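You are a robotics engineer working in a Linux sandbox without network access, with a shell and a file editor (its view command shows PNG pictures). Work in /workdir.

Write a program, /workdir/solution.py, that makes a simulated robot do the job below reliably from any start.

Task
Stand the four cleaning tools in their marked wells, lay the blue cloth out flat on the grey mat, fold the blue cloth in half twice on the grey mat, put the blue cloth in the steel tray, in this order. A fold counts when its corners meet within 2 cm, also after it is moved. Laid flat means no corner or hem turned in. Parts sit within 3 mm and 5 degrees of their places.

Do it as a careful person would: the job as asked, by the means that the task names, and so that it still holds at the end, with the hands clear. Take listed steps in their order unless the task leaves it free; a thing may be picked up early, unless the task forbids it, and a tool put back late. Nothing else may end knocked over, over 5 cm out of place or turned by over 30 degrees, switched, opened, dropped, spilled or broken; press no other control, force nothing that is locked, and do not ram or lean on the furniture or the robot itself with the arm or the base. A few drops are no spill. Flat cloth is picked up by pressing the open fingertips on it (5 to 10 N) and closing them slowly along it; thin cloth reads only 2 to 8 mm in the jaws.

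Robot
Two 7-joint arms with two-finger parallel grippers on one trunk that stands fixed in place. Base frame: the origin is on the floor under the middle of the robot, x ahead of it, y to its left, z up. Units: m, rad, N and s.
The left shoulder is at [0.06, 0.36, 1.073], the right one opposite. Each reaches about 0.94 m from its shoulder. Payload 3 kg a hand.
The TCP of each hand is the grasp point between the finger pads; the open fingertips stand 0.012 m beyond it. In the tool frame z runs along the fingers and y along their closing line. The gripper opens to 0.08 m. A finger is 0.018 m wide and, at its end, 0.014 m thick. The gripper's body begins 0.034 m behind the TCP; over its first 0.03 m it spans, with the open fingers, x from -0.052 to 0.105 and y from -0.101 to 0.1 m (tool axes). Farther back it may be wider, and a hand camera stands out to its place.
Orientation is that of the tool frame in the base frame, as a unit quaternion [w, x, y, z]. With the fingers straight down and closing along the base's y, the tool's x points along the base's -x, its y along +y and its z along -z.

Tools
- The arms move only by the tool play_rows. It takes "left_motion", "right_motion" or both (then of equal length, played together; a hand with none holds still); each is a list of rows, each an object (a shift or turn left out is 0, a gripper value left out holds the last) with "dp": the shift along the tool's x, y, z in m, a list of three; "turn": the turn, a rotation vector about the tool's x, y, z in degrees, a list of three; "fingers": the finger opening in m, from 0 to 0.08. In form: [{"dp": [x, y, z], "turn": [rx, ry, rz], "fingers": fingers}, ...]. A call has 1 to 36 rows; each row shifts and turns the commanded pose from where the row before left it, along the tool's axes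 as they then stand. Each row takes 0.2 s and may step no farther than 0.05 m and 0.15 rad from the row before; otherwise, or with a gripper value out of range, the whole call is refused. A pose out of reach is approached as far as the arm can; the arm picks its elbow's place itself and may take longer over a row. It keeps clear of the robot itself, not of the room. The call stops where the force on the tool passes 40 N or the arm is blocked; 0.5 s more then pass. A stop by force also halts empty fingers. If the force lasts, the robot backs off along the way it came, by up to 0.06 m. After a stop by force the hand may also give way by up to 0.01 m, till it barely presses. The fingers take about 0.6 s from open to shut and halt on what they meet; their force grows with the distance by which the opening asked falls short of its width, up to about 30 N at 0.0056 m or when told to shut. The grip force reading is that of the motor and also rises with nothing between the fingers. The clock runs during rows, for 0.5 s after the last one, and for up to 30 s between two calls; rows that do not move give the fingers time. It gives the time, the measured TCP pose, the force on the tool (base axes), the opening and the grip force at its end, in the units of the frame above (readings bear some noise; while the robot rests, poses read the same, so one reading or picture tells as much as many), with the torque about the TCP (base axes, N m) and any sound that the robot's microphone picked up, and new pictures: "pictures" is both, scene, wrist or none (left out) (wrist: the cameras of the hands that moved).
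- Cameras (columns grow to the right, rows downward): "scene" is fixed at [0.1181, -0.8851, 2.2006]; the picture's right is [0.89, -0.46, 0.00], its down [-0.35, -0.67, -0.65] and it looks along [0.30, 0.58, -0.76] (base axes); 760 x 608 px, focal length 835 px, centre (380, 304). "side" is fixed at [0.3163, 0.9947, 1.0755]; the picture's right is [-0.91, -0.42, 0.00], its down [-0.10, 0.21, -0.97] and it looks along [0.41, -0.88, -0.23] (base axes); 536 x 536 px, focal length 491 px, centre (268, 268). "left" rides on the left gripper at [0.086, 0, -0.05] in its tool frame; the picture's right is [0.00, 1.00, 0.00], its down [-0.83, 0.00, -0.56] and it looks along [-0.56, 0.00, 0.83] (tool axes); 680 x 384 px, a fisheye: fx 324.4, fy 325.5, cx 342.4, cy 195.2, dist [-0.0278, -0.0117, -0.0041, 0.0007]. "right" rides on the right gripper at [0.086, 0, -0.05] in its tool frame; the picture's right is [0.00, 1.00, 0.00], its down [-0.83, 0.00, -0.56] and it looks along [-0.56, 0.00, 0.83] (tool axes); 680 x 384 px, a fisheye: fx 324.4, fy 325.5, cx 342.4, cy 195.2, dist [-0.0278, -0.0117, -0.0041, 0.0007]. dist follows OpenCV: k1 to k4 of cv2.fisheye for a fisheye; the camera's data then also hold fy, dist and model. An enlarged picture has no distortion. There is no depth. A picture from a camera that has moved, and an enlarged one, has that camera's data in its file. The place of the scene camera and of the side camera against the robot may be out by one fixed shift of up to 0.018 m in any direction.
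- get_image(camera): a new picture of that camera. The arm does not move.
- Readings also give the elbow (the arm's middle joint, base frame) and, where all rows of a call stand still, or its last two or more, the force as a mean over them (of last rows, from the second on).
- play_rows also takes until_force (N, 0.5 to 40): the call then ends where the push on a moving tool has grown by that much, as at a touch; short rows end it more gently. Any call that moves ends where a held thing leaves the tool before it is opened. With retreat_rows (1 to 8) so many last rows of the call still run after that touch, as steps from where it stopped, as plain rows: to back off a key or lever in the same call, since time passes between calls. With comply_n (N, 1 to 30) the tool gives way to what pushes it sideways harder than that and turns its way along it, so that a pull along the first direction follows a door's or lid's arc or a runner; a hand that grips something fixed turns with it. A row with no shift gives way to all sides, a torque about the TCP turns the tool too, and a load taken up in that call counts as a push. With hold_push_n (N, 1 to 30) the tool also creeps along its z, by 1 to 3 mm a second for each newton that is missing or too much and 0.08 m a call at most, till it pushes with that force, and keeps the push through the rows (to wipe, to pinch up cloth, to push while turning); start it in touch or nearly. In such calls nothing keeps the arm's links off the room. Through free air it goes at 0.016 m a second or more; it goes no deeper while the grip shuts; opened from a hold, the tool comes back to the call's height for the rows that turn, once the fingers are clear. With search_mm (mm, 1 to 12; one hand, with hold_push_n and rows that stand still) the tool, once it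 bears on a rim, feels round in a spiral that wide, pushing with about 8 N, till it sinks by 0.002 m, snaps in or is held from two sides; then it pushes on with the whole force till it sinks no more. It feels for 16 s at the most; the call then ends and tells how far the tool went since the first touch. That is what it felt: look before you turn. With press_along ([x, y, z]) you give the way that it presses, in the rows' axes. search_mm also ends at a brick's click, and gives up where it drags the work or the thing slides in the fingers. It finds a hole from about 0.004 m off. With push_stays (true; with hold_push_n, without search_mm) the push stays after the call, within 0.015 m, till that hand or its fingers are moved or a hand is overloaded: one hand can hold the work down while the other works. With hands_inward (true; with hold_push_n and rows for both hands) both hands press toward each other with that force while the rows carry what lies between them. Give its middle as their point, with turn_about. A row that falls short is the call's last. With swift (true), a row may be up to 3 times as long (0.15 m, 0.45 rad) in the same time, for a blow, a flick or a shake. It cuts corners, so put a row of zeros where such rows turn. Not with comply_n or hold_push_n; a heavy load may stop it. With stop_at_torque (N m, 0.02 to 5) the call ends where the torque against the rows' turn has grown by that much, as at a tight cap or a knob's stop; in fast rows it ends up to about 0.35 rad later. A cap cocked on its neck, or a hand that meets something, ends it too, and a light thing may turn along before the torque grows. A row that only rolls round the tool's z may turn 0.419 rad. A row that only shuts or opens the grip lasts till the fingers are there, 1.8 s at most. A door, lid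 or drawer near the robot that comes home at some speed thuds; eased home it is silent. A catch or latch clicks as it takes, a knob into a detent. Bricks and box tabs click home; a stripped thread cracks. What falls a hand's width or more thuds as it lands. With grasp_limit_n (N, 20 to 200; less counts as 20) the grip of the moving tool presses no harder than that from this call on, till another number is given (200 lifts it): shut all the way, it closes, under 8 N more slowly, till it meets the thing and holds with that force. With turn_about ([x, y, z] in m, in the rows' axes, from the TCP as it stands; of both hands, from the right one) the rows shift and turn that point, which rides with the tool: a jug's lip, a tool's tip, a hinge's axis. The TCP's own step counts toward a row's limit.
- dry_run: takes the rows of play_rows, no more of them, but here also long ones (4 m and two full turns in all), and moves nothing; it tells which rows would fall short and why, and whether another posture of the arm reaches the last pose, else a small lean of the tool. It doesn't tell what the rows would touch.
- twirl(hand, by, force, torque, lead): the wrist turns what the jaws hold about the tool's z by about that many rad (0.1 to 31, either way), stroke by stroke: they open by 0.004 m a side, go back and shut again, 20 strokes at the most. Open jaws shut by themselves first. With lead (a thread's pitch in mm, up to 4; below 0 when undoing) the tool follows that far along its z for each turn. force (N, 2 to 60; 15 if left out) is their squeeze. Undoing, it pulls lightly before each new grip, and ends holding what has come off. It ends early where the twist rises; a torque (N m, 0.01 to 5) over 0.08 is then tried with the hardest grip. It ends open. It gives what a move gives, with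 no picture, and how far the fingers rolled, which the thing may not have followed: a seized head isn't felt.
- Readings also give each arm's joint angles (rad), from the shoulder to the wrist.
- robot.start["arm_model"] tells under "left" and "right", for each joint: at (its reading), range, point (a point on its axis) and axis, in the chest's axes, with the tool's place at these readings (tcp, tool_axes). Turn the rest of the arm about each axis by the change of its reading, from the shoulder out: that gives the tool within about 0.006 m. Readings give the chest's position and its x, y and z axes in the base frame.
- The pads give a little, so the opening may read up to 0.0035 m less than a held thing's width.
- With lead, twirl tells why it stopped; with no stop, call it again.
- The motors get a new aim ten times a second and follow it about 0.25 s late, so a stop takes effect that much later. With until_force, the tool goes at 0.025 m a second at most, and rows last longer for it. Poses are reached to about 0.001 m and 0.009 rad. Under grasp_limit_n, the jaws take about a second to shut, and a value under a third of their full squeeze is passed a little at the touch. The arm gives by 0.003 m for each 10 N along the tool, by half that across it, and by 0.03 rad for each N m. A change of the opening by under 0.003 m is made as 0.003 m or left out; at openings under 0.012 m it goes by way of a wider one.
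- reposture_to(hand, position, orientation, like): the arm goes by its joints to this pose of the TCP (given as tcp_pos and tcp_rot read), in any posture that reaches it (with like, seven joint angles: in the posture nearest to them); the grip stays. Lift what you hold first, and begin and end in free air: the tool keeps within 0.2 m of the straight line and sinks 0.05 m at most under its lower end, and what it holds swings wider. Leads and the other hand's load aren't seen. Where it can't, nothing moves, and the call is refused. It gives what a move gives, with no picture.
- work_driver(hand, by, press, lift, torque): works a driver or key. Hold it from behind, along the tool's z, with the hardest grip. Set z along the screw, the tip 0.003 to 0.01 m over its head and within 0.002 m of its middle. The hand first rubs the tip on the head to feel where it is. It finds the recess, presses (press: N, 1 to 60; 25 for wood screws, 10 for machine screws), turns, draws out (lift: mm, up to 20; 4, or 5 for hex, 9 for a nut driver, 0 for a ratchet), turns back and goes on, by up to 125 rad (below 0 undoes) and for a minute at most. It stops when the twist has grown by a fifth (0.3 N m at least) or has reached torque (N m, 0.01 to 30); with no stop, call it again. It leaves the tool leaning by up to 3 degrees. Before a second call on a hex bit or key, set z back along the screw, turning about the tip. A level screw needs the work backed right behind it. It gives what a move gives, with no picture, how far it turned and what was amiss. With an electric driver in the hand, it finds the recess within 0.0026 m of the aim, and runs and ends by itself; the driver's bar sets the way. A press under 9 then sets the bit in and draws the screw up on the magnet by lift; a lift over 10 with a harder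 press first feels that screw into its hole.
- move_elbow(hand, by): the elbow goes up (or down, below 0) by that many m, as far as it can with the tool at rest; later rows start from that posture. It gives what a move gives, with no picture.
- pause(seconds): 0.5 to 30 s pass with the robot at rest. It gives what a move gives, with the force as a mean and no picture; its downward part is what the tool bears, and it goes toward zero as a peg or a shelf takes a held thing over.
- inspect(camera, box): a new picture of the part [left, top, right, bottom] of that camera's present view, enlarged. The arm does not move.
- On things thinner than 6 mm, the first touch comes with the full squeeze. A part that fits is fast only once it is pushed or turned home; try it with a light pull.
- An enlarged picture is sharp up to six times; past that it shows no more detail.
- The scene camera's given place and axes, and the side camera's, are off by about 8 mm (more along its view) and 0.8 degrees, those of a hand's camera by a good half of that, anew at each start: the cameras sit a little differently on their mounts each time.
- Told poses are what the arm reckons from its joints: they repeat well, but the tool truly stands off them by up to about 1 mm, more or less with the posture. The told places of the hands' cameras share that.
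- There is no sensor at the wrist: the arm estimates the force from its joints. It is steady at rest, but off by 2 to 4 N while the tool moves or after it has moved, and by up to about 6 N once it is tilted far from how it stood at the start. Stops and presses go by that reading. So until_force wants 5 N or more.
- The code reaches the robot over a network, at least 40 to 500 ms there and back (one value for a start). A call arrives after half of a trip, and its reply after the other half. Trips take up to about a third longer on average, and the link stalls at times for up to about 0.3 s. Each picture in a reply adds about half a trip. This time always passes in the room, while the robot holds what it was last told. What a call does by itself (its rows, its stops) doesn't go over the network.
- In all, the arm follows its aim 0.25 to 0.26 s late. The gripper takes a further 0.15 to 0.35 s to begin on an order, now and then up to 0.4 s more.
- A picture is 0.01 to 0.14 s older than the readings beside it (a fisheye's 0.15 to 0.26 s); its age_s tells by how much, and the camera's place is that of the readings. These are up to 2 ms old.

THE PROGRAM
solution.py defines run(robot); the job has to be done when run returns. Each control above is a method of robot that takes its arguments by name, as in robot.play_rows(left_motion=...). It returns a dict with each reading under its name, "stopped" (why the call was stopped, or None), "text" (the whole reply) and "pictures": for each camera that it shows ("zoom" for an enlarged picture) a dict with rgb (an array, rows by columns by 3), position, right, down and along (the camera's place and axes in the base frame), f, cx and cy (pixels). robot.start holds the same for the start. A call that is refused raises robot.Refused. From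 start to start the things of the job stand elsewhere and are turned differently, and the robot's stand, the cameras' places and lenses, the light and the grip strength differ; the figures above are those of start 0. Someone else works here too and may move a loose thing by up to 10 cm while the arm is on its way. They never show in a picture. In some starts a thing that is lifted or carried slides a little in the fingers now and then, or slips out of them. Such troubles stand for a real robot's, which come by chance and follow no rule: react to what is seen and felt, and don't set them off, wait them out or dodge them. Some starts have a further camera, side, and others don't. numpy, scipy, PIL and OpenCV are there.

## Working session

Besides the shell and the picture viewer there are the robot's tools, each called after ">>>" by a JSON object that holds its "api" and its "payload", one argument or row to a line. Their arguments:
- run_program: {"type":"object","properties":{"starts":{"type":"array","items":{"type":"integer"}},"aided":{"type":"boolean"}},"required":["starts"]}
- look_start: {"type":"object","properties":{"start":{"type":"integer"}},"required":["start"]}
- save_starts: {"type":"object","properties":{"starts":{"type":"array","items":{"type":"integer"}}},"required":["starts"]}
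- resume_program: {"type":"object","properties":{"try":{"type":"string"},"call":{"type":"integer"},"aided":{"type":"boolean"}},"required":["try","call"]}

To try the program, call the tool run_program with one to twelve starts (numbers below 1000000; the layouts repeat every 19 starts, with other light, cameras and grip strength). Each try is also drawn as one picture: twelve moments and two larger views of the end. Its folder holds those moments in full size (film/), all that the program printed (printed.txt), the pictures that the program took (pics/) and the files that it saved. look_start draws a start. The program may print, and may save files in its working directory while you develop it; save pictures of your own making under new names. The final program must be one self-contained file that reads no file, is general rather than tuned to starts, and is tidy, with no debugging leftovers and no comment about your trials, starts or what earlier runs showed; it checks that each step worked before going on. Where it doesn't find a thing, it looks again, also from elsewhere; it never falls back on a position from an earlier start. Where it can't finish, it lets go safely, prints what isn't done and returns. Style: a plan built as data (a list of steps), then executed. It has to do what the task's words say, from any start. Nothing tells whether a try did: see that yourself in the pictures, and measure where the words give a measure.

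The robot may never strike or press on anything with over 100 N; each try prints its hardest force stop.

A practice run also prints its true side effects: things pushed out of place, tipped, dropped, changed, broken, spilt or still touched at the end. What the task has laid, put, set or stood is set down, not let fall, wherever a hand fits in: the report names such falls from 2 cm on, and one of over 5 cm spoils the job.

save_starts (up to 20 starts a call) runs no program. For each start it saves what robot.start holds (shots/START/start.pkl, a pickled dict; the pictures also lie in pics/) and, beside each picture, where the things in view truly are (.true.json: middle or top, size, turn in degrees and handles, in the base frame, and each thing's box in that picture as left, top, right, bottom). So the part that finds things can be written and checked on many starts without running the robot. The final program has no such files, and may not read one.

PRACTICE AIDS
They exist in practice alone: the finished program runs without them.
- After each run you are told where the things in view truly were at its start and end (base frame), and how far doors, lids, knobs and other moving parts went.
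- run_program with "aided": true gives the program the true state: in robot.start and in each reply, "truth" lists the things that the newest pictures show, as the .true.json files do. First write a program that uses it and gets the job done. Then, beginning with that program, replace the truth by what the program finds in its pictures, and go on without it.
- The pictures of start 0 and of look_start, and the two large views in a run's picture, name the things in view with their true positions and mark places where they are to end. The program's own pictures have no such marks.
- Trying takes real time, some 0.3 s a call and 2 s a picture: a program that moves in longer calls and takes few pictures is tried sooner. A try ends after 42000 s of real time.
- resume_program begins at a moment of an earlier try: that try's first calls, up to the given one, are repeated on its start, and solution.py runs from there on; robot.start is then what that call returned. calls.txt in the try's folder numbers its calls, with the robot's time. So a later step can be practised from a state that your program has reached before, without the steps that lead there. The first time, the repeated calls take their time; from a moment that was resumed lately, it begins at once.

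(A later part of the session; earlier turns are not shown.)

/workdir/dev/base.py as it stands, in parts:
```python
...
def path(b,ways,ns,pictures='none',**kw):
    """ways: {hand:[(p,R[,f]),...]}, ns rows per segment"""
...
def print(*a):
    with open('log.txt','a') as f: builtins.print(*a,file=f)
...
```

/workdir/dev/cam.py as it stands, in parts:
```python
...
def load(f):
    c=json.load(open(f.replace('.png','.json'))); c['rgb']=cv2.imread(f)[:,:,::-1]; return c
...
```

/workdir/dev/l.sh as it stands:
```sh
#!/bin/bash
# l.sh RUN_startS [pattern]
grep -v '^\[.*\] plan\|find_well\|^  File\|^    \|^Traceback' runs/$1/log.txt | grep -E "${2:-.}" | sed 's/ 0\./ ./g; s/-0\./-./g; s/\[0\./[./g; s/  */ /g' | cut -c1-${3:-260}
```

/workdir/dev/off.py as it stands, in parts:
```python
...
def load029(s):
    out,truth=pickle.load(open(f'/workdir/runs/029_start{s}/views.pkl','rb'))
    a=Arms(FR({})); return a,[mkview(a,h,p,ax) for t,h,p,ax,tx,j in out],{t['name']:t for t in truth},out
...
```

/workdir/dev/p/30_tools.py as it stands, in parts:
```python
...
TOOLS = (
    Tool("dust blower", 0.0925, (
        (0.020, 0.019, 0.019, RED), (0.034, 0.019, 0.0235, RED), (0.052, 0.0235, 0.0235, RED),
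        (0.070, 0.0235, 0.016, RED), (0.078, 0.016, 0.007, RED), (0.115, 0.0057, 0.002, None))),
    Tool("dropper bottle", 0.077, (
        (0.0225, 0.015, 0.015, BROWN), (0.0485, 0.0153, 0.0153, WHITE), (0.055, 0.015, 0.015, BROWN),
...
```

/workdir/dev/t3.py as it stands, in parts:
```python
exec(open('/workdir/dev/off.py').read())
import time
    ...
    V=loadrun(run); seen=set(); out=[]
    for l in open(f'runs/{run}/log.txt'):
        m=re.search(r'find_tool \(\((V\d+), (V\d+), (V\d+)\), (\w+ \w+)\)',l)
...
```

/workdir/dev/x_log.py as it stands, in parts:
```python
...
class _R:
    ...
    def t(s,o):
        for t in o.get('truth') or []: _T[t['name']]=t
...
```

>>> {"api": "run_program", "payload": {
  "starts": [16,17,6,18,11,13,14,15],
  "aided": true
}}

```text
start 16: the program ran to its end; ended at 435 s after 236 calls; force stops 0; side effects: none; picture: runs/034_start16/film.png
truly, at the start (base frame, m): dust blower middle [0.798, 0.401, 0.797], turned -98.0 degrees; dropper bottle middle [0.575, 0.422, 0.785], turned -39.0 degrees; swab tube middle [0.715, 0.407, 0.789], turned -115.0 degrees; lens brush middle [0.655, 0.399, 0.791], turned -92.0 degrees; blue cloth middle [0.564, -0.316, 0.746], its own corners [[0.494, -0.427, 0.741], [0.649, -0.465, 0.741], [0.557, -0.234, 0.748], [0.493, -0.161, 0.741]], 51% lying open; grey mat top [0.668, 0.065, 0.742], turned -90.0 degrees; steel tray top [0.813, -0.26, 0.744], turned -90.0 degrees; steel tray middle [0.813, -0.26, 0.752], turned -90.0 degrees
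truly, at the end (base frame, m): dust blower middle [0.775, 0.294, 0.803], turned -133.0 degrees; dropper bottle middle [0.702, 0.295, 0.791], turned -38.0 degrees; swab tube middle [0.633, 0.295, 0.795], turned -100.0 degrees; lens brush middle [0.572, 0.295, 0.798], turned -33.0 degrees; blue cloth middle [0.564, -0.316, 0.746], its own corners [[0.494, -0.427, 0.741], [0.649, -0.465, 0.741], [0.557, -0.234, 0.748], [0.493, -0.161, 0.741]], 51% lying open; grey mat top [0.668, 0.065, 0.742], turned -90.0 degrees; steel tray top [0.813, -0.26, 0.744], turned -90.0 degrees; thumb nut middle [0.668, 0.598, 0.746], turned 90.0 degrees; thumb nut middle [0.738, 0.598, 0.746], turned 90.0 degrees; thumb nut middle [0.808, 0.598, 0.746], turned 90.0 degrees; leaflet middle [1.01, 0.239, 0.873], turned -92.0 degrees; cooling plate middle [0.693, 0.697, 0.745], turned -90.0 degrees; glass trap chamber middle [0.883, 0.598, 0.775], turned -90.0 degrees
TROUBLE test drop lens brush
TROUBLE test drop dust blower
TROUBLE the dust blower is not where it should be
TROUBLE the hand met something on its way down to the lens brush
TROUBLE the hand met something on its way down to the lens brush
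OK

start 17: the program ran to its end; ended at 779 s after 362 calls; force stops 1, the hardest at 44 N; side effects: none; picture: runs/034_start17/film.png
truly, at the start (base frame, m): dust blower middle [0.543, 0.456, 0.797], turned -177.0 degrees; dropper bottle middle [0.867, 0.434, 0.785], turned 131.0 degrees; swab tube middle [0.728, 0.469, 0.789], turned -97.0 degrees; lens brush middle [0.618, 0.47, 0.791], turned -86.0 degrees; blue cloth middle [0.555, -0.252, 0.746], its own corners [[0.478, -0.358, 0.741], [0.631, -0.408, 0.741], [0.553, -0.17, 0.749], [0.495, -0.093, 0.741]], 51% lying open; grey mat top [0.668, 0.115, 0.742], turned -90.0 degrees; steel tray top [0.813, -0.21, 0.744], turned -90.0 degrees; thumb nut middle [0.668, 0.648, 0.746], turned 90.0 degrees; thumb nut middle [0.738, 0.648, 0.746], turned 90.0 degrees; thumb nut middle [0.808, 0.648, 0.746], turned 90.0 degrees; cooling plate middle [0.693, 0.747, 0.745], turned -90.0 degrees; steel tray middle [0.813, -0.21, 0.752], turned -90.0 degrees
truly, at the end (base frame, m): dust blower middle [0.849, 0.379, 0.764], turned 68.0 degrees; dropper bottle middle [0.702, 0.345, 0.791], turned 130.0 degrees; swab tube middle [0.634, 0.345, 0.795], turned -30.0 degrees; lens brush middle [0.572, 0.345, 0.798], turned -85.0 degrees; blue cloth middle [0.555, -0.252, 0.746], its own corners [[0.478, -0.358, 0.741], [0.631, -0.408, 0.741], [0.553, -0.17, 0.749], [0.495, -0.093, 0.741]], 51% lying open; grey mat top [0.668, 0.115, 0.742], turned -90.0 degrees; steel tray top [0.813, -0.21, 0.744], turned -90.0 degrees; leaflet middle [1.013, 0.22, 0.873], turned -93.0 degrees; glass trap chamber middle [0.883, 0.648, 0.775], turned -90.0 degrees; thumb nut middle [0.808, 0.648, 0.746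], turned 90.0 degrees; thumb nut middle [0.738, 0.648, 0.746], turned 90.0 degrees; thumb nut middle [0.668, 0.648, 0.746], turned 90.0 degrees; magnet coil middle [0.843, 0.748, 0.749], turned -90.0 degrees
TROUBLE test drop swab tube
TROUBLE test drop dust blower
TROUBLE the dust blower is not where it should be
TROUBLE the dust blower is not where it should be
TROUBLE the dust blower is not where it should be
TROUBLE the dust blower is not where it should be
TROUBLE the dust blower is not where it should be
TROUBLE the dust blower is not where it should be

start 6: the program ran to its end; ended at 514 s after 208 calls; force stops 0; side effects: none; picture: runs/034_start6/film.png
truly, at the start (base frame, m): dust blower middle [0.578, 0.46, 0.797], turned 70.0 degrees; dropper bottle middle [0.649, 0.495, 0.785], turned -121.0 degrees; swab tube middle [0.854, 0.47, 0.789], turned -86.0 degrees; lens brush middle [0.752, 0.453, 0.791], turned -117.0 degrees; blue cloth middle [0.628, -0.226, 0.746], its own corners [[0.56, -0.337, 0.741], [0.715, -0.374, 0.741], [0.619, -0.145, 0.749], [0.555, -0.073, 0.741]], 52% lying open; grey mat top [0.768, 0.115, 0.742], turned -90.0 degrees; steel tray top [0.913, -0.21, 0.744], turned -90.0 degrees; steel tray middle [0.913, -0.21, 0.752], turned -90.0 degrees
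truly, at the end (base frame, m): dust blower middle [0.578, 0.46, 0.797], turned 70.0 degrees; dropper bottle middle [0.801, 0.345, 0.791], turned -85.0 degrees; swab tube middle [0.734, 0.346, 0.795], turned -48.0 degrees; lens brush middle [0.701, 0.449, 0.748], turned 0.0 degrees; blue cloth middle [0.628, -0.226, 0.746], its own corners [[0.56, -0.337, 0.741], [0.715, -0.374, 0.741], [0.619, -0.145, 0.749], [0.555, -0.073, 0.741]], 52% lying open; grey mat top [0.768, 0.115, 0.742], turned -90.0 degrees; steel tray top [0.913, -0.21, 0.744], turned -90.0 degrees; thumb nut middle [0.768, 0.648, 0.746], turned 90.0 degrees; thumb nut middle [0.838, 0.648, 0.746], turned 90.0 degrees; thumb nut middle [0.908, 0.648, 0.746], turned 90.0 degrees; cooling plate middle [0.793, 0.747, 0.745], turned -90.0 degrees; glass trap chamber middle [0.983, 0.648, 0.775], turned -90.0 degrees; magnet coil middle [0.943, 0.748, 0.749], turned -90.0 degrees
TROUBLE test drop dropper bottle
TROUBLE stopped in row 3 (left hand): the held thing left the tool; the commanded pose is now the measured one
TROUBLE test drop lens brush
TROUBLE the fingers missed the lens brush
TROUBLE the fingers missed the lens brush
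TROUBLE the fingers missed the lens brush
TROUBLE the fingers missed the lens brush
TROUBLE the fingers missed the lens brush

start 18: the program ran to its end; ended at 421 s after 204 calls; force stops 0; side effects: none; picture: runs/034_start18/film.png
truly, at the start (base frame, m): dust blower middle [0.717, 0.352, 0.797], turned -40.0 degrees; dropper bottle middle [0.74, 0.433, 0.785], turned 156.0 degrees; swab tube middle [0.602, 0.435, 0.789], turned -95.0 degrees; lens brush middle [0.535, 0.392, 0.791], turned -89.0 degrees; blue cloth middle [0.418, -0.266, 0.746], its own corners [[0.351, -0.378, 0.741], [0.507, -0.414, 0.741], [0.409, -0.185, 0.749], [0.344, -0.113, 0.741]], 51% lying open; grey mat top [0.568, 0.065, 0.742], turned -90.0 degrees; steel tray top [0.713, -0.26, 0.744], turned -90.0 degrees; steel tray middle [0.713, -0.26, 0.752], turned -90.0 degrees; thumb nut middle [0.568, 0.598, 0.746], turned 90.0 degrees
truly, at the end (base frame, m): dust blower middle [0.675, 0.295, 0.803], turned -47.0 degrees; dropper bottle middle [0.601, 0.295, 0.791], turned 163.0 degrees; swab tube middle [0.533, 0.295, 0.795], turned -96.0 degrees; lens brush middle [0.471, 0.294, 0.797], turned -29.0 degrees; blue cloth middle [0.418, -0.266, 0.746], its own corners [[0.351, -0.378, 0.741], [0.507, -0.414, 0.741], [0.409, -0.185, 0.749], [0.344, -0.113, 0.741]], 51% lying open; grey mat top [0.568, 0.065, 0.742], turned -90.0 degrees; steel tray top [0.713, -0.26, 0.744], turned -90.0 degrees; leaflet middle [0.893, 0.114, 0.873], turned -89.0 degrees; thumb nut middle [0.708, 0.598, 0.746], turned 90.0 degrees; thumb nut middle [0.638, 0.598, 0.746], turned 90.0 degrees; glass trap chamber middle [0.783, 0.598, 0.775], turned -90.0 degrees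; thumb nut middle [0.568, 0.598, 0.746], turned 90.0 degrees; magnet coil middle [0.743, 0.698, 0.749], turned -90.0 degrees; cooling plate middle [0.593, 0.697, 0.745], turned -90.0 degrees
TROUBLE test drop dropper bottle
TROUBLE test drop swab tube
TROUBLE the dust blower is not where it should be
TROUBLE the dust blower is not where it should be
OK

start 11: the program ran to its end; ended at 588 s after 299 calls; force stops 0; side effects: none; picture: runs/034_start11/film.png
truly, at the start (base frame, m): dust blower middle [0.499, 0.408, 0.797], turned 115.0 degrees; dropper bottle middle [0.567, 0.418, 0.785], turned 75.0 degrees; swab tube middle [0.844, 0.401, 0.789], turned -60.0 degrees; lens brush middle [0.719, 0.486, 0.791], turned -106.0 degrees; blue cloth middle [0.551, -0.213, 0.746], its own corners [[0.476, -0.318, 0.741], [0.627, -0.367, 0.741], [0.552, -0.127, 0.746], [0.489, -0.054, 0.743]], 51% lying open; grey mat top [0.668, 0.115, 0.742], turned -90.0 degrees; steel tray top [0.813, -0.21, 0.744], turned -90.0 degrees; steel tray middle [0.813, -0.21, 0.752], turned -90.0 degrees; thumb nut middle [0.668, 0.648, 0.746], turned 90.0 degrees; thumb nut middle [0.738, 0.648, 0.746], turned 90.0 degrees
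truly, at the end (base frame, m): dust blower middle [0.842, 0.355, 0.765], turned 102.0 degrees; dropper bottle middle [0.702, 0.345, 0.791], turned -120.0 degrees; swab tube middle [0.633, 0.345, 0.795], turned -60.0 degrees; lens brush middle [0.571, 0.345, 0.797], turned -15.0 degrees; blue cloth middle [0.551, -0.213, 0.746], its own corners [[0.476, -0.318, 0.741], [0.627, -0.367, 0.741], [0.552, -0.127, 0.746], [0.489, -0.054, 0.743]], 51% lying open; grey mat top [0.668, 0.115, 0.742], turned -90.0 degrees; steel tray top [0.813, -0.21, 0.744], turned -90.0 degrees; leaflet middle [0.985, 0.221, 0.873], turned -93.0 degrees; glass trap chamber middle [0.883, 0.648, 0.775], turned -90.0 degrees; thumb nut middle [0.808, 0.648, 0.746], turned 90.0 degrees; thumb nut middle [0.738, 0.648, 0.746], turned 90.0 degrees; thumb nut middle [0.668, 0.648, 0.746], turned 90.0 degrees; magnet coil middle [0.842, 0.748, 0.749], turned -90.0 degrees
TROUBLE test drop swab tube
TROUBLE test drop dust blower
TROUBLE the dust blower is not where it should be
TROUBLE the dust blower is not where it should be
TROUBLE the dust blower is not where it should be
TROUBLE the fingers missed the dust blower
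TROUBLE the fingers missed the dust blower
TROUBLE the fingers missed the dust blower

start 13: the program ran to its end; ended at 845 s after 363 calls; force stops 0; side effects: none; picture: runs/034_start13/film.png
truly, at the start (base frame, m): dust blower middle [0.578, 0.412, 0.797], turned -40.0 degrees; dropper bottle middle [0.818, 0.45, 0.785], turned 50.0 degrees; swab tube middle [0.785, 0.385, 0.789], turned -88.0 degrees; lens brush middle [0.65, 0.427, 0.791], turned -62.0 degrees; blue cloth middle [0.588, -0.295, 0.746], its own corners [[0.517, -0.403, 0.741], [0.67, -0.446, 0.741], [0.582, -0.214, 0.75], [0.522, -0.139, 0.741]], 52% lying open; grey mat top [0.718, 0.065, 0.742], turned -90.0 degrees; steel tray top [0.863, -0.26, 0.744], turned -90.0 degrees; steel tray middle [0.863, -0.26, 0.752], turned -90.0 degrees
truly, at the end (base frame, m): dust blower middle [0.91, 0.321, 0.763], turned 18.0 degrees; dropper bottle middle [0.601, 0.063, 0.757], turned -28.0 degrees; swab tube middle [0.683, 0.295, 0.795], turned -88.0 degrees; lens brush middle [0.621, 0.295, 0.798], turned -77.0 degrees; blue cloth middle [0.588, -0.295, 0.746], its own corners [[0.517, -0.403, 0.741], [0.67, -0.446, 0.741], [0.582, -0.214, 0.75], [0.522, -0.139, 0.741]], 52% lying open; grey mat top [0.718, 0.065, 0.742], turned -90.0 degrees; steel tray top [0.863, -0.26, 0.744], turned -90.0 degrees; leaflet middle [1.018, 0.213, 0.873], turned -91.0 degrees; thumb nut middle [0.788, 0.598, 0.746], turned 90.0 degrees; thumb nut middle [0.858, 0.598, 0.746], turned 90.0 degrees; glass trap chamber middle [0.933, 0.598, 0.775], turned -90.0 degrees; thumb nut middle [0.718, 0.598, 0.746], turned 90.0 degrees; magnet coil middle [0.893, 0.698, 0.749], turned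 -90.0 degrees; cooling plate middle [0.743, 0.697, 0.745], turned -90.0 degrees
TROUBLE test drop dropper bottle
TROUBLE the dust blower is not where it should be
TROUBLE the dust blower is not where it should be
TROUBLE the dust blower is not where it should be
TROUBLE there is no room to take the fallen dust blower
TROUBLE there is no room to take the fallen dust blower
TROUBLE there is no room to take the fallen dust blower
TROUBLE there is no room to take the fallen dust blower

start 14: the program ran to its end; ended at 795 s after 283 calls; force stops 0; side effects: ck brush on the floor; tc nut was pushed out of place; tc nut was pushed out of place; picture: runs/034_start14/film.png
truly, at the start (base frame, m): dust blower middle [0.789, 0.495, 0.797], turned -8.0 degrees; dropper bottle middle [0.702, 0.55, 0.785], turned 155.0 degrees; swab tube middle [0.646, 0.509, 0.789], turned -107.0 degrees; lens brush middle [0.524, 0.487, 0.791], turned -70.0 degrees; blue cloth middle [0.539, -0.182, 0.746], its own corners [[0.468, -0.293, 0.741], [0.624, -0.333, 0.741], [0.533, -0.1, 0.749], [0.469, -0.028, 0.741]], 51% lying open; grey mat top [0.618, 0.165, 0.742], turned -90.0 degrees; steel tray top [0.763, -0.16, 0.744], turned -90.0 degrees; thumb nut middle [0.618, 0.698, 0.746], turned 90.0 degrees; thumb nut middle [0.688, 0.698, 0.746], turned 90.0 degrees; steel tray middle [0.763, -0.16, 0.752], turned -90.0 degrees; thumb nut middle [0.758, 0.698, 0.746], turned 90.0 degrees
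truly, at the end (base frame, m): dust blower middle [0.789, 0.495, 0.797], turned -8.0 degrees; dropper bottle middle [0.651, 0.395, 0.791], turned 155.0 degrees; swab tube middle [0.584, 0.395, 0.795], turned -107.0 degrees; lens brush middle [0.164, 0.461, 0.008], turned 84.0 degrees; blue cloth middle [0.539, -0.182, 0.746], its own corners [[0.468, -0.293, 0.741], [0.624, -0.333, 0.741], [0.533, -0.1, 0.749], [0.469, -0.028, 0.741]], 51% lying open; grey mat top [0.618, 0.165, 0.742], turned -90.0 degrees; steel tray top [0.763, -0.16, 0.744], turned -90.0 degrees; glass trap chamber middle [0.833, 0.698, 0.775], turned -90.0 degrees; thumb nut middle [0.758, 0.698, 0.746], turned 90.0 degrees; magnet coil middle [0.793, 0.798, 0.749], turned -90.0 degrees; cooling plate middle [0.643, 0.797, 0.745], turned -90.0 degrees; leaflet middle [0.972, 0.963, 0.873], turned -90.0 degrees
TROUBLE test drop lens brush
TROUBLE the lens brush is not where it should be
TROUBLE the lens brush is not where it should be
TROUBLE the lens brush is not where it should be
TROUBLE the hand met something on its way down to the lens brush
TROUBLE the lens brush is not where it should be
TROUBLE the lens brush is not where it should be
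TROUBLE the fingers missed the lens brush

start 15: the program ran to its end; ended at 461 s after 195 calls; force stops 0; side effects: none; picture: runs/034_start15/film.png
truly, at the start (base frame, m): dust blower middle [0.574, 0.466, 0.797], turned -129.0 degrees; dropper bottle middle [0.662, 0.485, 0.785], turned -38.0 degrees; swab tube middle [0.71, 0.428, 0.789], turned -74.0 degrees; lens brush middle [0.731, 0.468, 0.791], turned -92.0 degrees; blue cloth middle [0.546, -0.241, 0.746], its own corners [[0.464, -0.341, 0.741], [0.613, -0.4, 0.741], [0.55, -0.159, 0.749], [0.495, -0.079, 0.741]], 51% lying open; grey mat top [0.668, 0.115, 0.742], turned -90.0 degrees; steel tray top [0.813, -0.21, 0.744], turned -90.0 degrees; thumb nut middle [0.668, 0.648, 0.746], turned 90.0 degrees; thumb nut middle [0.738, 0.648, 0.746], turned 90.0 degrees; steel tray middle [0.813, -0.21, 0.752], turned -90.0 degrees
truly, at the end (base frame, m): dust blower middle [0.823, 0.328, 0.764], turned 17.0 degrees; dropper bottle middle [0.652, 0.453, 0.785], turned -7.0 degrees; swab tube middle [0.633, 0.345, 0.795], turned -74.0 degrees; lens brush middle [0.608, 0.354, 0.754], turned -168.0 degrees; blue cloth middle [0.546, -0.241, 0.746], its own corners [[0.464, -0.341, 0.741], [0.613, -0.4, 0.741], [0.55, -0.159, 0.749], [0.495, -0.079, 0.741]], 51% lying open; grey mat top [0.668, 0.115, 0.742], turned -90.0 degrees; steel tray top [0.813, -0.21, 0.744], turned -90.0 degrees; leaflet middle [0.987, 0.228, 0.873], turned -84.0 degrees; glass trap chamber middle [0.883, 0.648, 0.775], turned -90.0 degrees; thumb nut middle [0.808, 0.648, 0.746], turned 90.0 degrees; thumb nut middle [0.738, 0.648, 0.746], turned 90.0 degrees; thumb nut middle [0.668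, 0.648, 0.746], turned 90.0 degrees; magnet coil middle [0.842, 0.748, 0.749], turned -90.0 degrees; cooling plate middle [0.693, 0.748, 0.745], turned -90.0 degrees
TROUBLE test drop dropper bottle
TROUBLE test drop lens brush
TROUBLE the dust blower is not where it should be
TROUBLE the hand met something on its way down to the dust blower
TROUBLE the hand met something on its way down to the dust blower
TROUBLE the hand met something on its way down to the dust blower
TROUBLE the hand met something on its way down to the dust blower
TROUBLE the hand met something on its way down to the dust blower
```

```bash
cd /workdir; for s in 13 15 18; do dev/l.sh 034_start$s . 230 | awk '/take \(dust blower/{f=1} f' | grep -v 'route\|find_tool ((V[0-9]*, V[0-9]*, V[0-9]*), [dls][rwe]' | head -11 | sed 's/dust blower/B/g'; echo; done
```

```text
[61 117s] take (B, P([.5782 .4139 .0925] y0 t[. .]), .0268, .0500) -> S([. . .0925] [ . . -1.]) | true [.578, .412, .798] tilt 1
[64 123s] look_at_held (B, S([. . .0925] [ . . -1.])) -> (S([.0035 . .0991] [-.035 . -.999]), V64) | true [.82, .296, .835] tilt 1
[66 124s] look_at_held (B, S([.0035 . .0991] [-.035 . -.999])) -> (S([.0035 . .0991] [-.035 . -.999]), V66) | true [.82, .296, .838] tilt 2
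[66 124s] foot [.8262 .2983 .0341] shift [1.3 1.6]
[66 124s] well [.6 .6] .42
[68 126s] STOP stopped in row 9 (left hand): the force on the tool changed by as much as was asked; the commanded pose now li
[68 128s] feel_way (P([.8252 .2959 .1022] y0 t[ . -1.9]), 9, .0030) -> True 
[70 130s] look_at_held (B, S([.0035 . .0991] [-.035 . -.999])) -> (S([-.0026 . .1179] [ .022 . -1. ]), V70) | true [.819, .295, .836] tilt 1
[72 132s] look_at_held (B, S([-.0026 . .1179] [ .022 . -1. ])) -> (S([-.0026 . .1179] [ .022 . -1. ]), V72) | true [.818, .296, .857] tilt 3
[72 132s] foot [.8265 .2983 .0341] shift [.4 1.4]
[72 132s] well [.6 .6] .48

[78 160s] take (B, P([.5746 .4669 .0925] y0 t[. .]), .0268, .0500) -> S([. . .0925] [ . . -1.]) | true [.574, .467, .798] tilt 2
[81 166s] look_at_held (B, S([. . .0925] [ . . -1.])) -> (S([-.0041 . .1034] [ .039 . -.999]), V81) | true [.772, .345, .836] tilt 2
[83 168s] look_at_held (B, S([-.0041 . .1034] [ .039 . -.999])) -> (S([-.0041 . .1034] [ .039 . -.999]), V83) | true [.772, .344, .844] tilt 3
[83 168s] foot [.7754 .3433 .0345] shift [ .1 -1.2]
[83 168s] well [.6 .8] .47
[85 169s] STOP stopped in row 10 (left hand): the force on the tool changed by as much as was asked; the commanded pose now l
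[85 172s] feel_way (P([.7766 .3471 .1065] y-0 t[-.1 2.5]), 9, .0030) -> True 
[85 172s] insert (B, S([. . .0925] [ . . -1.]), 0) -> (S([-.0041 . .1034] [ .039 . -.999]), True) | true [.773, .347, .821] tilt 4
[89 177s] sight (., B, S([.7754 .3451 .006 ] [. . 1.]), .0020, (0.0260, 1)) TROUBLE the B is not where it should be
[89 177s] TROUBLE the B is not where it should be
[90 178s] recover () -> None 

[95 192s] take (B, P([.7178 .3517 .0925] y0 t[. .]), .0268, .0500) -> S([. . .0925] [ . . -1.]) | true [.717, .352, .798] tilt 1
[98 196s] look_at_held (B, S([. . .0925] [ . . -1.])) -> (S([-.0091 . .1118] [ .081 . -.997]), V98) | true [.673, .294, .835] tilt 1
[100 199s] look_at_held (B, S([-.0091 . .1118] [ .081 . -.997])) -> (S([-.0091 . .1118] [ .081 . -.997]), V100) | true [.67, .294, .853] tilt 4
[100 199s] foot [.6753 .2935 .0348] shift [-.8 -.8]
[100 199s] well [.6 .6] .42
[102 203s] feel_way (P([.676 .2947 .1152] y0 t[.2 4.2]), 9, .0030) -> False 
[102 203s] insert (B, S([. . .0925] [ . . -1.]), 0) -> (S([-.0091 . .1118] [ .081 . -.997]), True) | true [.671, .294, .821] tilt 4
[106 209s] sight (., B, S([.6753 .2941 .006 ] [. . 1.]), .0020, (0.0260, 1)) TROUBLE the B is not where it should be
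[106 209s] TROUBLE the B is not where it should be
[107 210s] recover () -> None 
[114 223s] find_tool ((V110, V112, V114), B) -> (S([.7189 .3948 .0284] [ .723 -.689 -.056]), 1.0499) | true [.761, .356, .764] tilt 90
```

```bash
cd /workdir; cat > dev/t1.py <<'E'
exec(open('/workdir/dev/off.py').read())
import os
n=0
for r in sorted(glob.glob('runs/03[0-4]*')):
    if not os.path.exists(r+'/views.pkl'): continue
    L=open(r+'/log.txt').read(); D={d['n']:d for d in pickle.load(open(r+'/views.pkl','rb'))}; prev=None
    for m in re.finditer(r'\[(\d+) \d+s\] look_at_held \((\w+ \w+), (.*?)\) -> \((S\(.*?\)), V',L):
        d=D[int(m[1])]; t=[x for x in TOOLS if x.name==m[2]][0]; T=d['truth'][t.name]; c=(np.array(T['centre'])-d['bench']*Z-d['at'])@d['axes']; n+=1
        dz=c[2]-(t.grip-t.length/2)
        if (abs(dz)>0.003 or abs(c[0])>0.003) and prev!=(r,t.name): print(r[5:],m[1],t.name,(c*1e3).round(1),'slide',round(dz*1e3,1),'tilt',T['tilt'],m[4].replace(' 0.','.')); prev=(r,t.name)
print(n)
E
python3 dev/t1.py; grep -h -B3 'held thing left' runs/03[0-4]*/log.txt | grep 'take\|STOP\|route' | cut -c1-110
```

```text
030_start0 33 swab tube [-3.3 -0.6 40.4] slide -0.6 tilt 1 S([-0.0084 .0005 .0886] [.094 .    -0.996])
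030_start5 75 dust blower [ 1.9 -0.6 32. ] slide -3.0 tilt 1 S([.0022 -0.0016 .0918] [-0.024 .    -1.   ])
032_start0 30 swab tube [-4.2 -1.  40.3] slide -0.7 tilt 1 S([-0.0094 .     .0895] [.105 .    -0.995])
032_start0 81 dropper bottle [-5.  -0.  31.7] slide -0.3 tilt 1 S([-0.016  -0.     .0753] [.208 .    -0.978])
032_start10 47 dropper bottle [-3.1 -0.3 30.7] slide -1.3 tilt 0 S([-0.008  -0.     .0766] [.105 .    -0.995])
032_start10 81 lens brush [ 3.2 -0.3 19.8] slide -1.2 tilt 1 S([0.    .    .0725] [. . -1.])
032_start12 81 dropper bottle [ 7.5  0.2 31.5] slide -0.5 tilt 0 S([0.0175.    .0732] [-0.233 -0.    -0.973])
032_start3 47 dropper bottle [-3.7 -1.3 32.8] slide 0.8 tilt 1 S([-0.008  -0.     .0766] [.105 .    -0.995])
032_start3 64 dust blower [ 0.  -0.1 39.3] slide 4.3 tilt 0 S([-0.0013 .     .0959] [.014 .    -1.   ])
032_start6 47 swab tube [ 4.2  0.6 39.8] slide -1.2 tilt 0 S([0.0094.    .0895] [-0.105 -0.    -0.995])
032_start6 81 dust blower [ 4.7  0.4 34. ] slide -1.0 tilt 1 S([0.0097.    .092 ] [-0.105 .    -0.995])
032_start7 178 lens brush [-55.6  -1.5  19.8] slide -1.2 tilt 169 S([-0.0539 .     .0302] [.902 -0.    -0.431])
033_start15 369 lens brush [ 6.5 -0.3 21.2] slide 0.2 tilt 1 S([0.0065.    .0726] [-0.09  .    -0.996])
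034_start11 115 dust blower [ 5.6 -0.3 34.7] slide -0.3 tilt 1 S([-0.0056 .     .1126] [.05  .    -0.999])
034_start13 64 dust blower [ 6.  -0.9 35.9] slide 0.9 tilt 1 S([0.0035.    .0991] [-0.035 .    -0.999])
034_start15 81 dust blower [ 3.1 -0.4 34.3] slide -0.7 tilt 2 S([-0.0041 .     .1034] [.039 .    -0.999])
034_start16 216 lens brush [ 7.2  0.6 16.9] slide -4.1 tilt 0 S([0.0151.    .0709] [-0.208 .    -0.978])
034_start17 30 dropper bottle [ 4.3  0.6 32.5] slide 0.5 tilt 0 S([0.008 .    .0766] [-0.105 .    -0.995])
034_start17 226 dust blower [ 5.1 -0.4 34.8] slide -0.2 tilt 1 S([-0.0027 .     .1071] [.025 .    -1.   ])
034_start6 80 swab tube [ 5.1  0.6 41.5] slide 0.5 tilt 0 S([0.0094.    .0895] [-0.105 -0.    -0.995])
223
[46 96s] take (swab tube, P([0.8554 0.4698 0.09  ] y-45 t[-4.2 -4.2]), 0.0380) -> S([ 0.0094 -0.      0.0895] 
[47 96s]    STOP stopped in row 4 (left hand): the held thing left the tool; the commanded pose is now the mea
[78 144s] take (lens brush, P([0.6798 0.4053 0.0725] y-60 t[0. 0.])) -> S([0.     0.     0.0725] [ 0.  0. -1.]
[78 144s] route (lens brush, S([0.     0.     0.0725] [ 0.  0. -1.]), P([0.5212 0.2964 0.0785] y0 t[0. 0.])) -
[80 145s]    STOP stopped in row 13 (left hand): the held thing left the tool; the commanded pose is now the m
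[192 628s] take (dropper bottle, P([0.8673 0.4513 0.018 ] y-170 t[  2.3 -13.8]), 0.0466, 0.1100) -> S([-0.0302
[194 630s]    STOP stopped in row 4 (left hand): the held thing left the tool; the commanded pose is now the m
[265 944s] take (dropper bottle, P([0.8283 0.4441 0.018 ] y-170 t[0. 0.]), 0.0466, 0.1100) -> S([-0.03   -0.  
[267 946s]    STOP stopped in row 4 (left hand): the held thing left the tool; the commanded pose is now the m
[224 553s] take (swab tube, P([0.6797 0.1351 0.018 ] y-111 t[0. 0.]), 0.0386, 0.1100) -> S([-0.03   -0.      0
[227 558s]    STOP stopped in row 5 (left hand): the held thing left the tool; the commanded pose is now the m
[243 602s] take (swab tube, P([0.6803 0.1384 0.018 ] y-111 t[0. 0.]), 0.0386, 0.1100) -> S([-0.03   -0.      0
[246 607s]    STOP stopped in row 1 (left hand): the held thing left the tool; the commanded pose is now the m
[466 1351s] take (dust blower, P([0.5812 0.5593 0.0245] y-23 t[0. 0.]), 0.0630, 0.1100) -> S([ 0.0288 -0.     
[468 1353s]    STOP stopped in row 15 (left hand): the held thing left the tool; the commanded pose is now the
[61 145s] take (swab tube, P([0.8551 0.4692 0.09  ] y-60 t[-5.2 -3. ]), 0.0400, 0.0500) -> S([0.0094 0.     0.
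[61 145s] route (swab tube, S([0.0094 0.     0.0895] [-0.105 -0.    -0.995]), P([0.7345 0.3446 0.096 ] y-15 t[
[62 145s]    STOP stopped in row 3 (left hand): the held thing left the tool; the commanded pose is now the me
```

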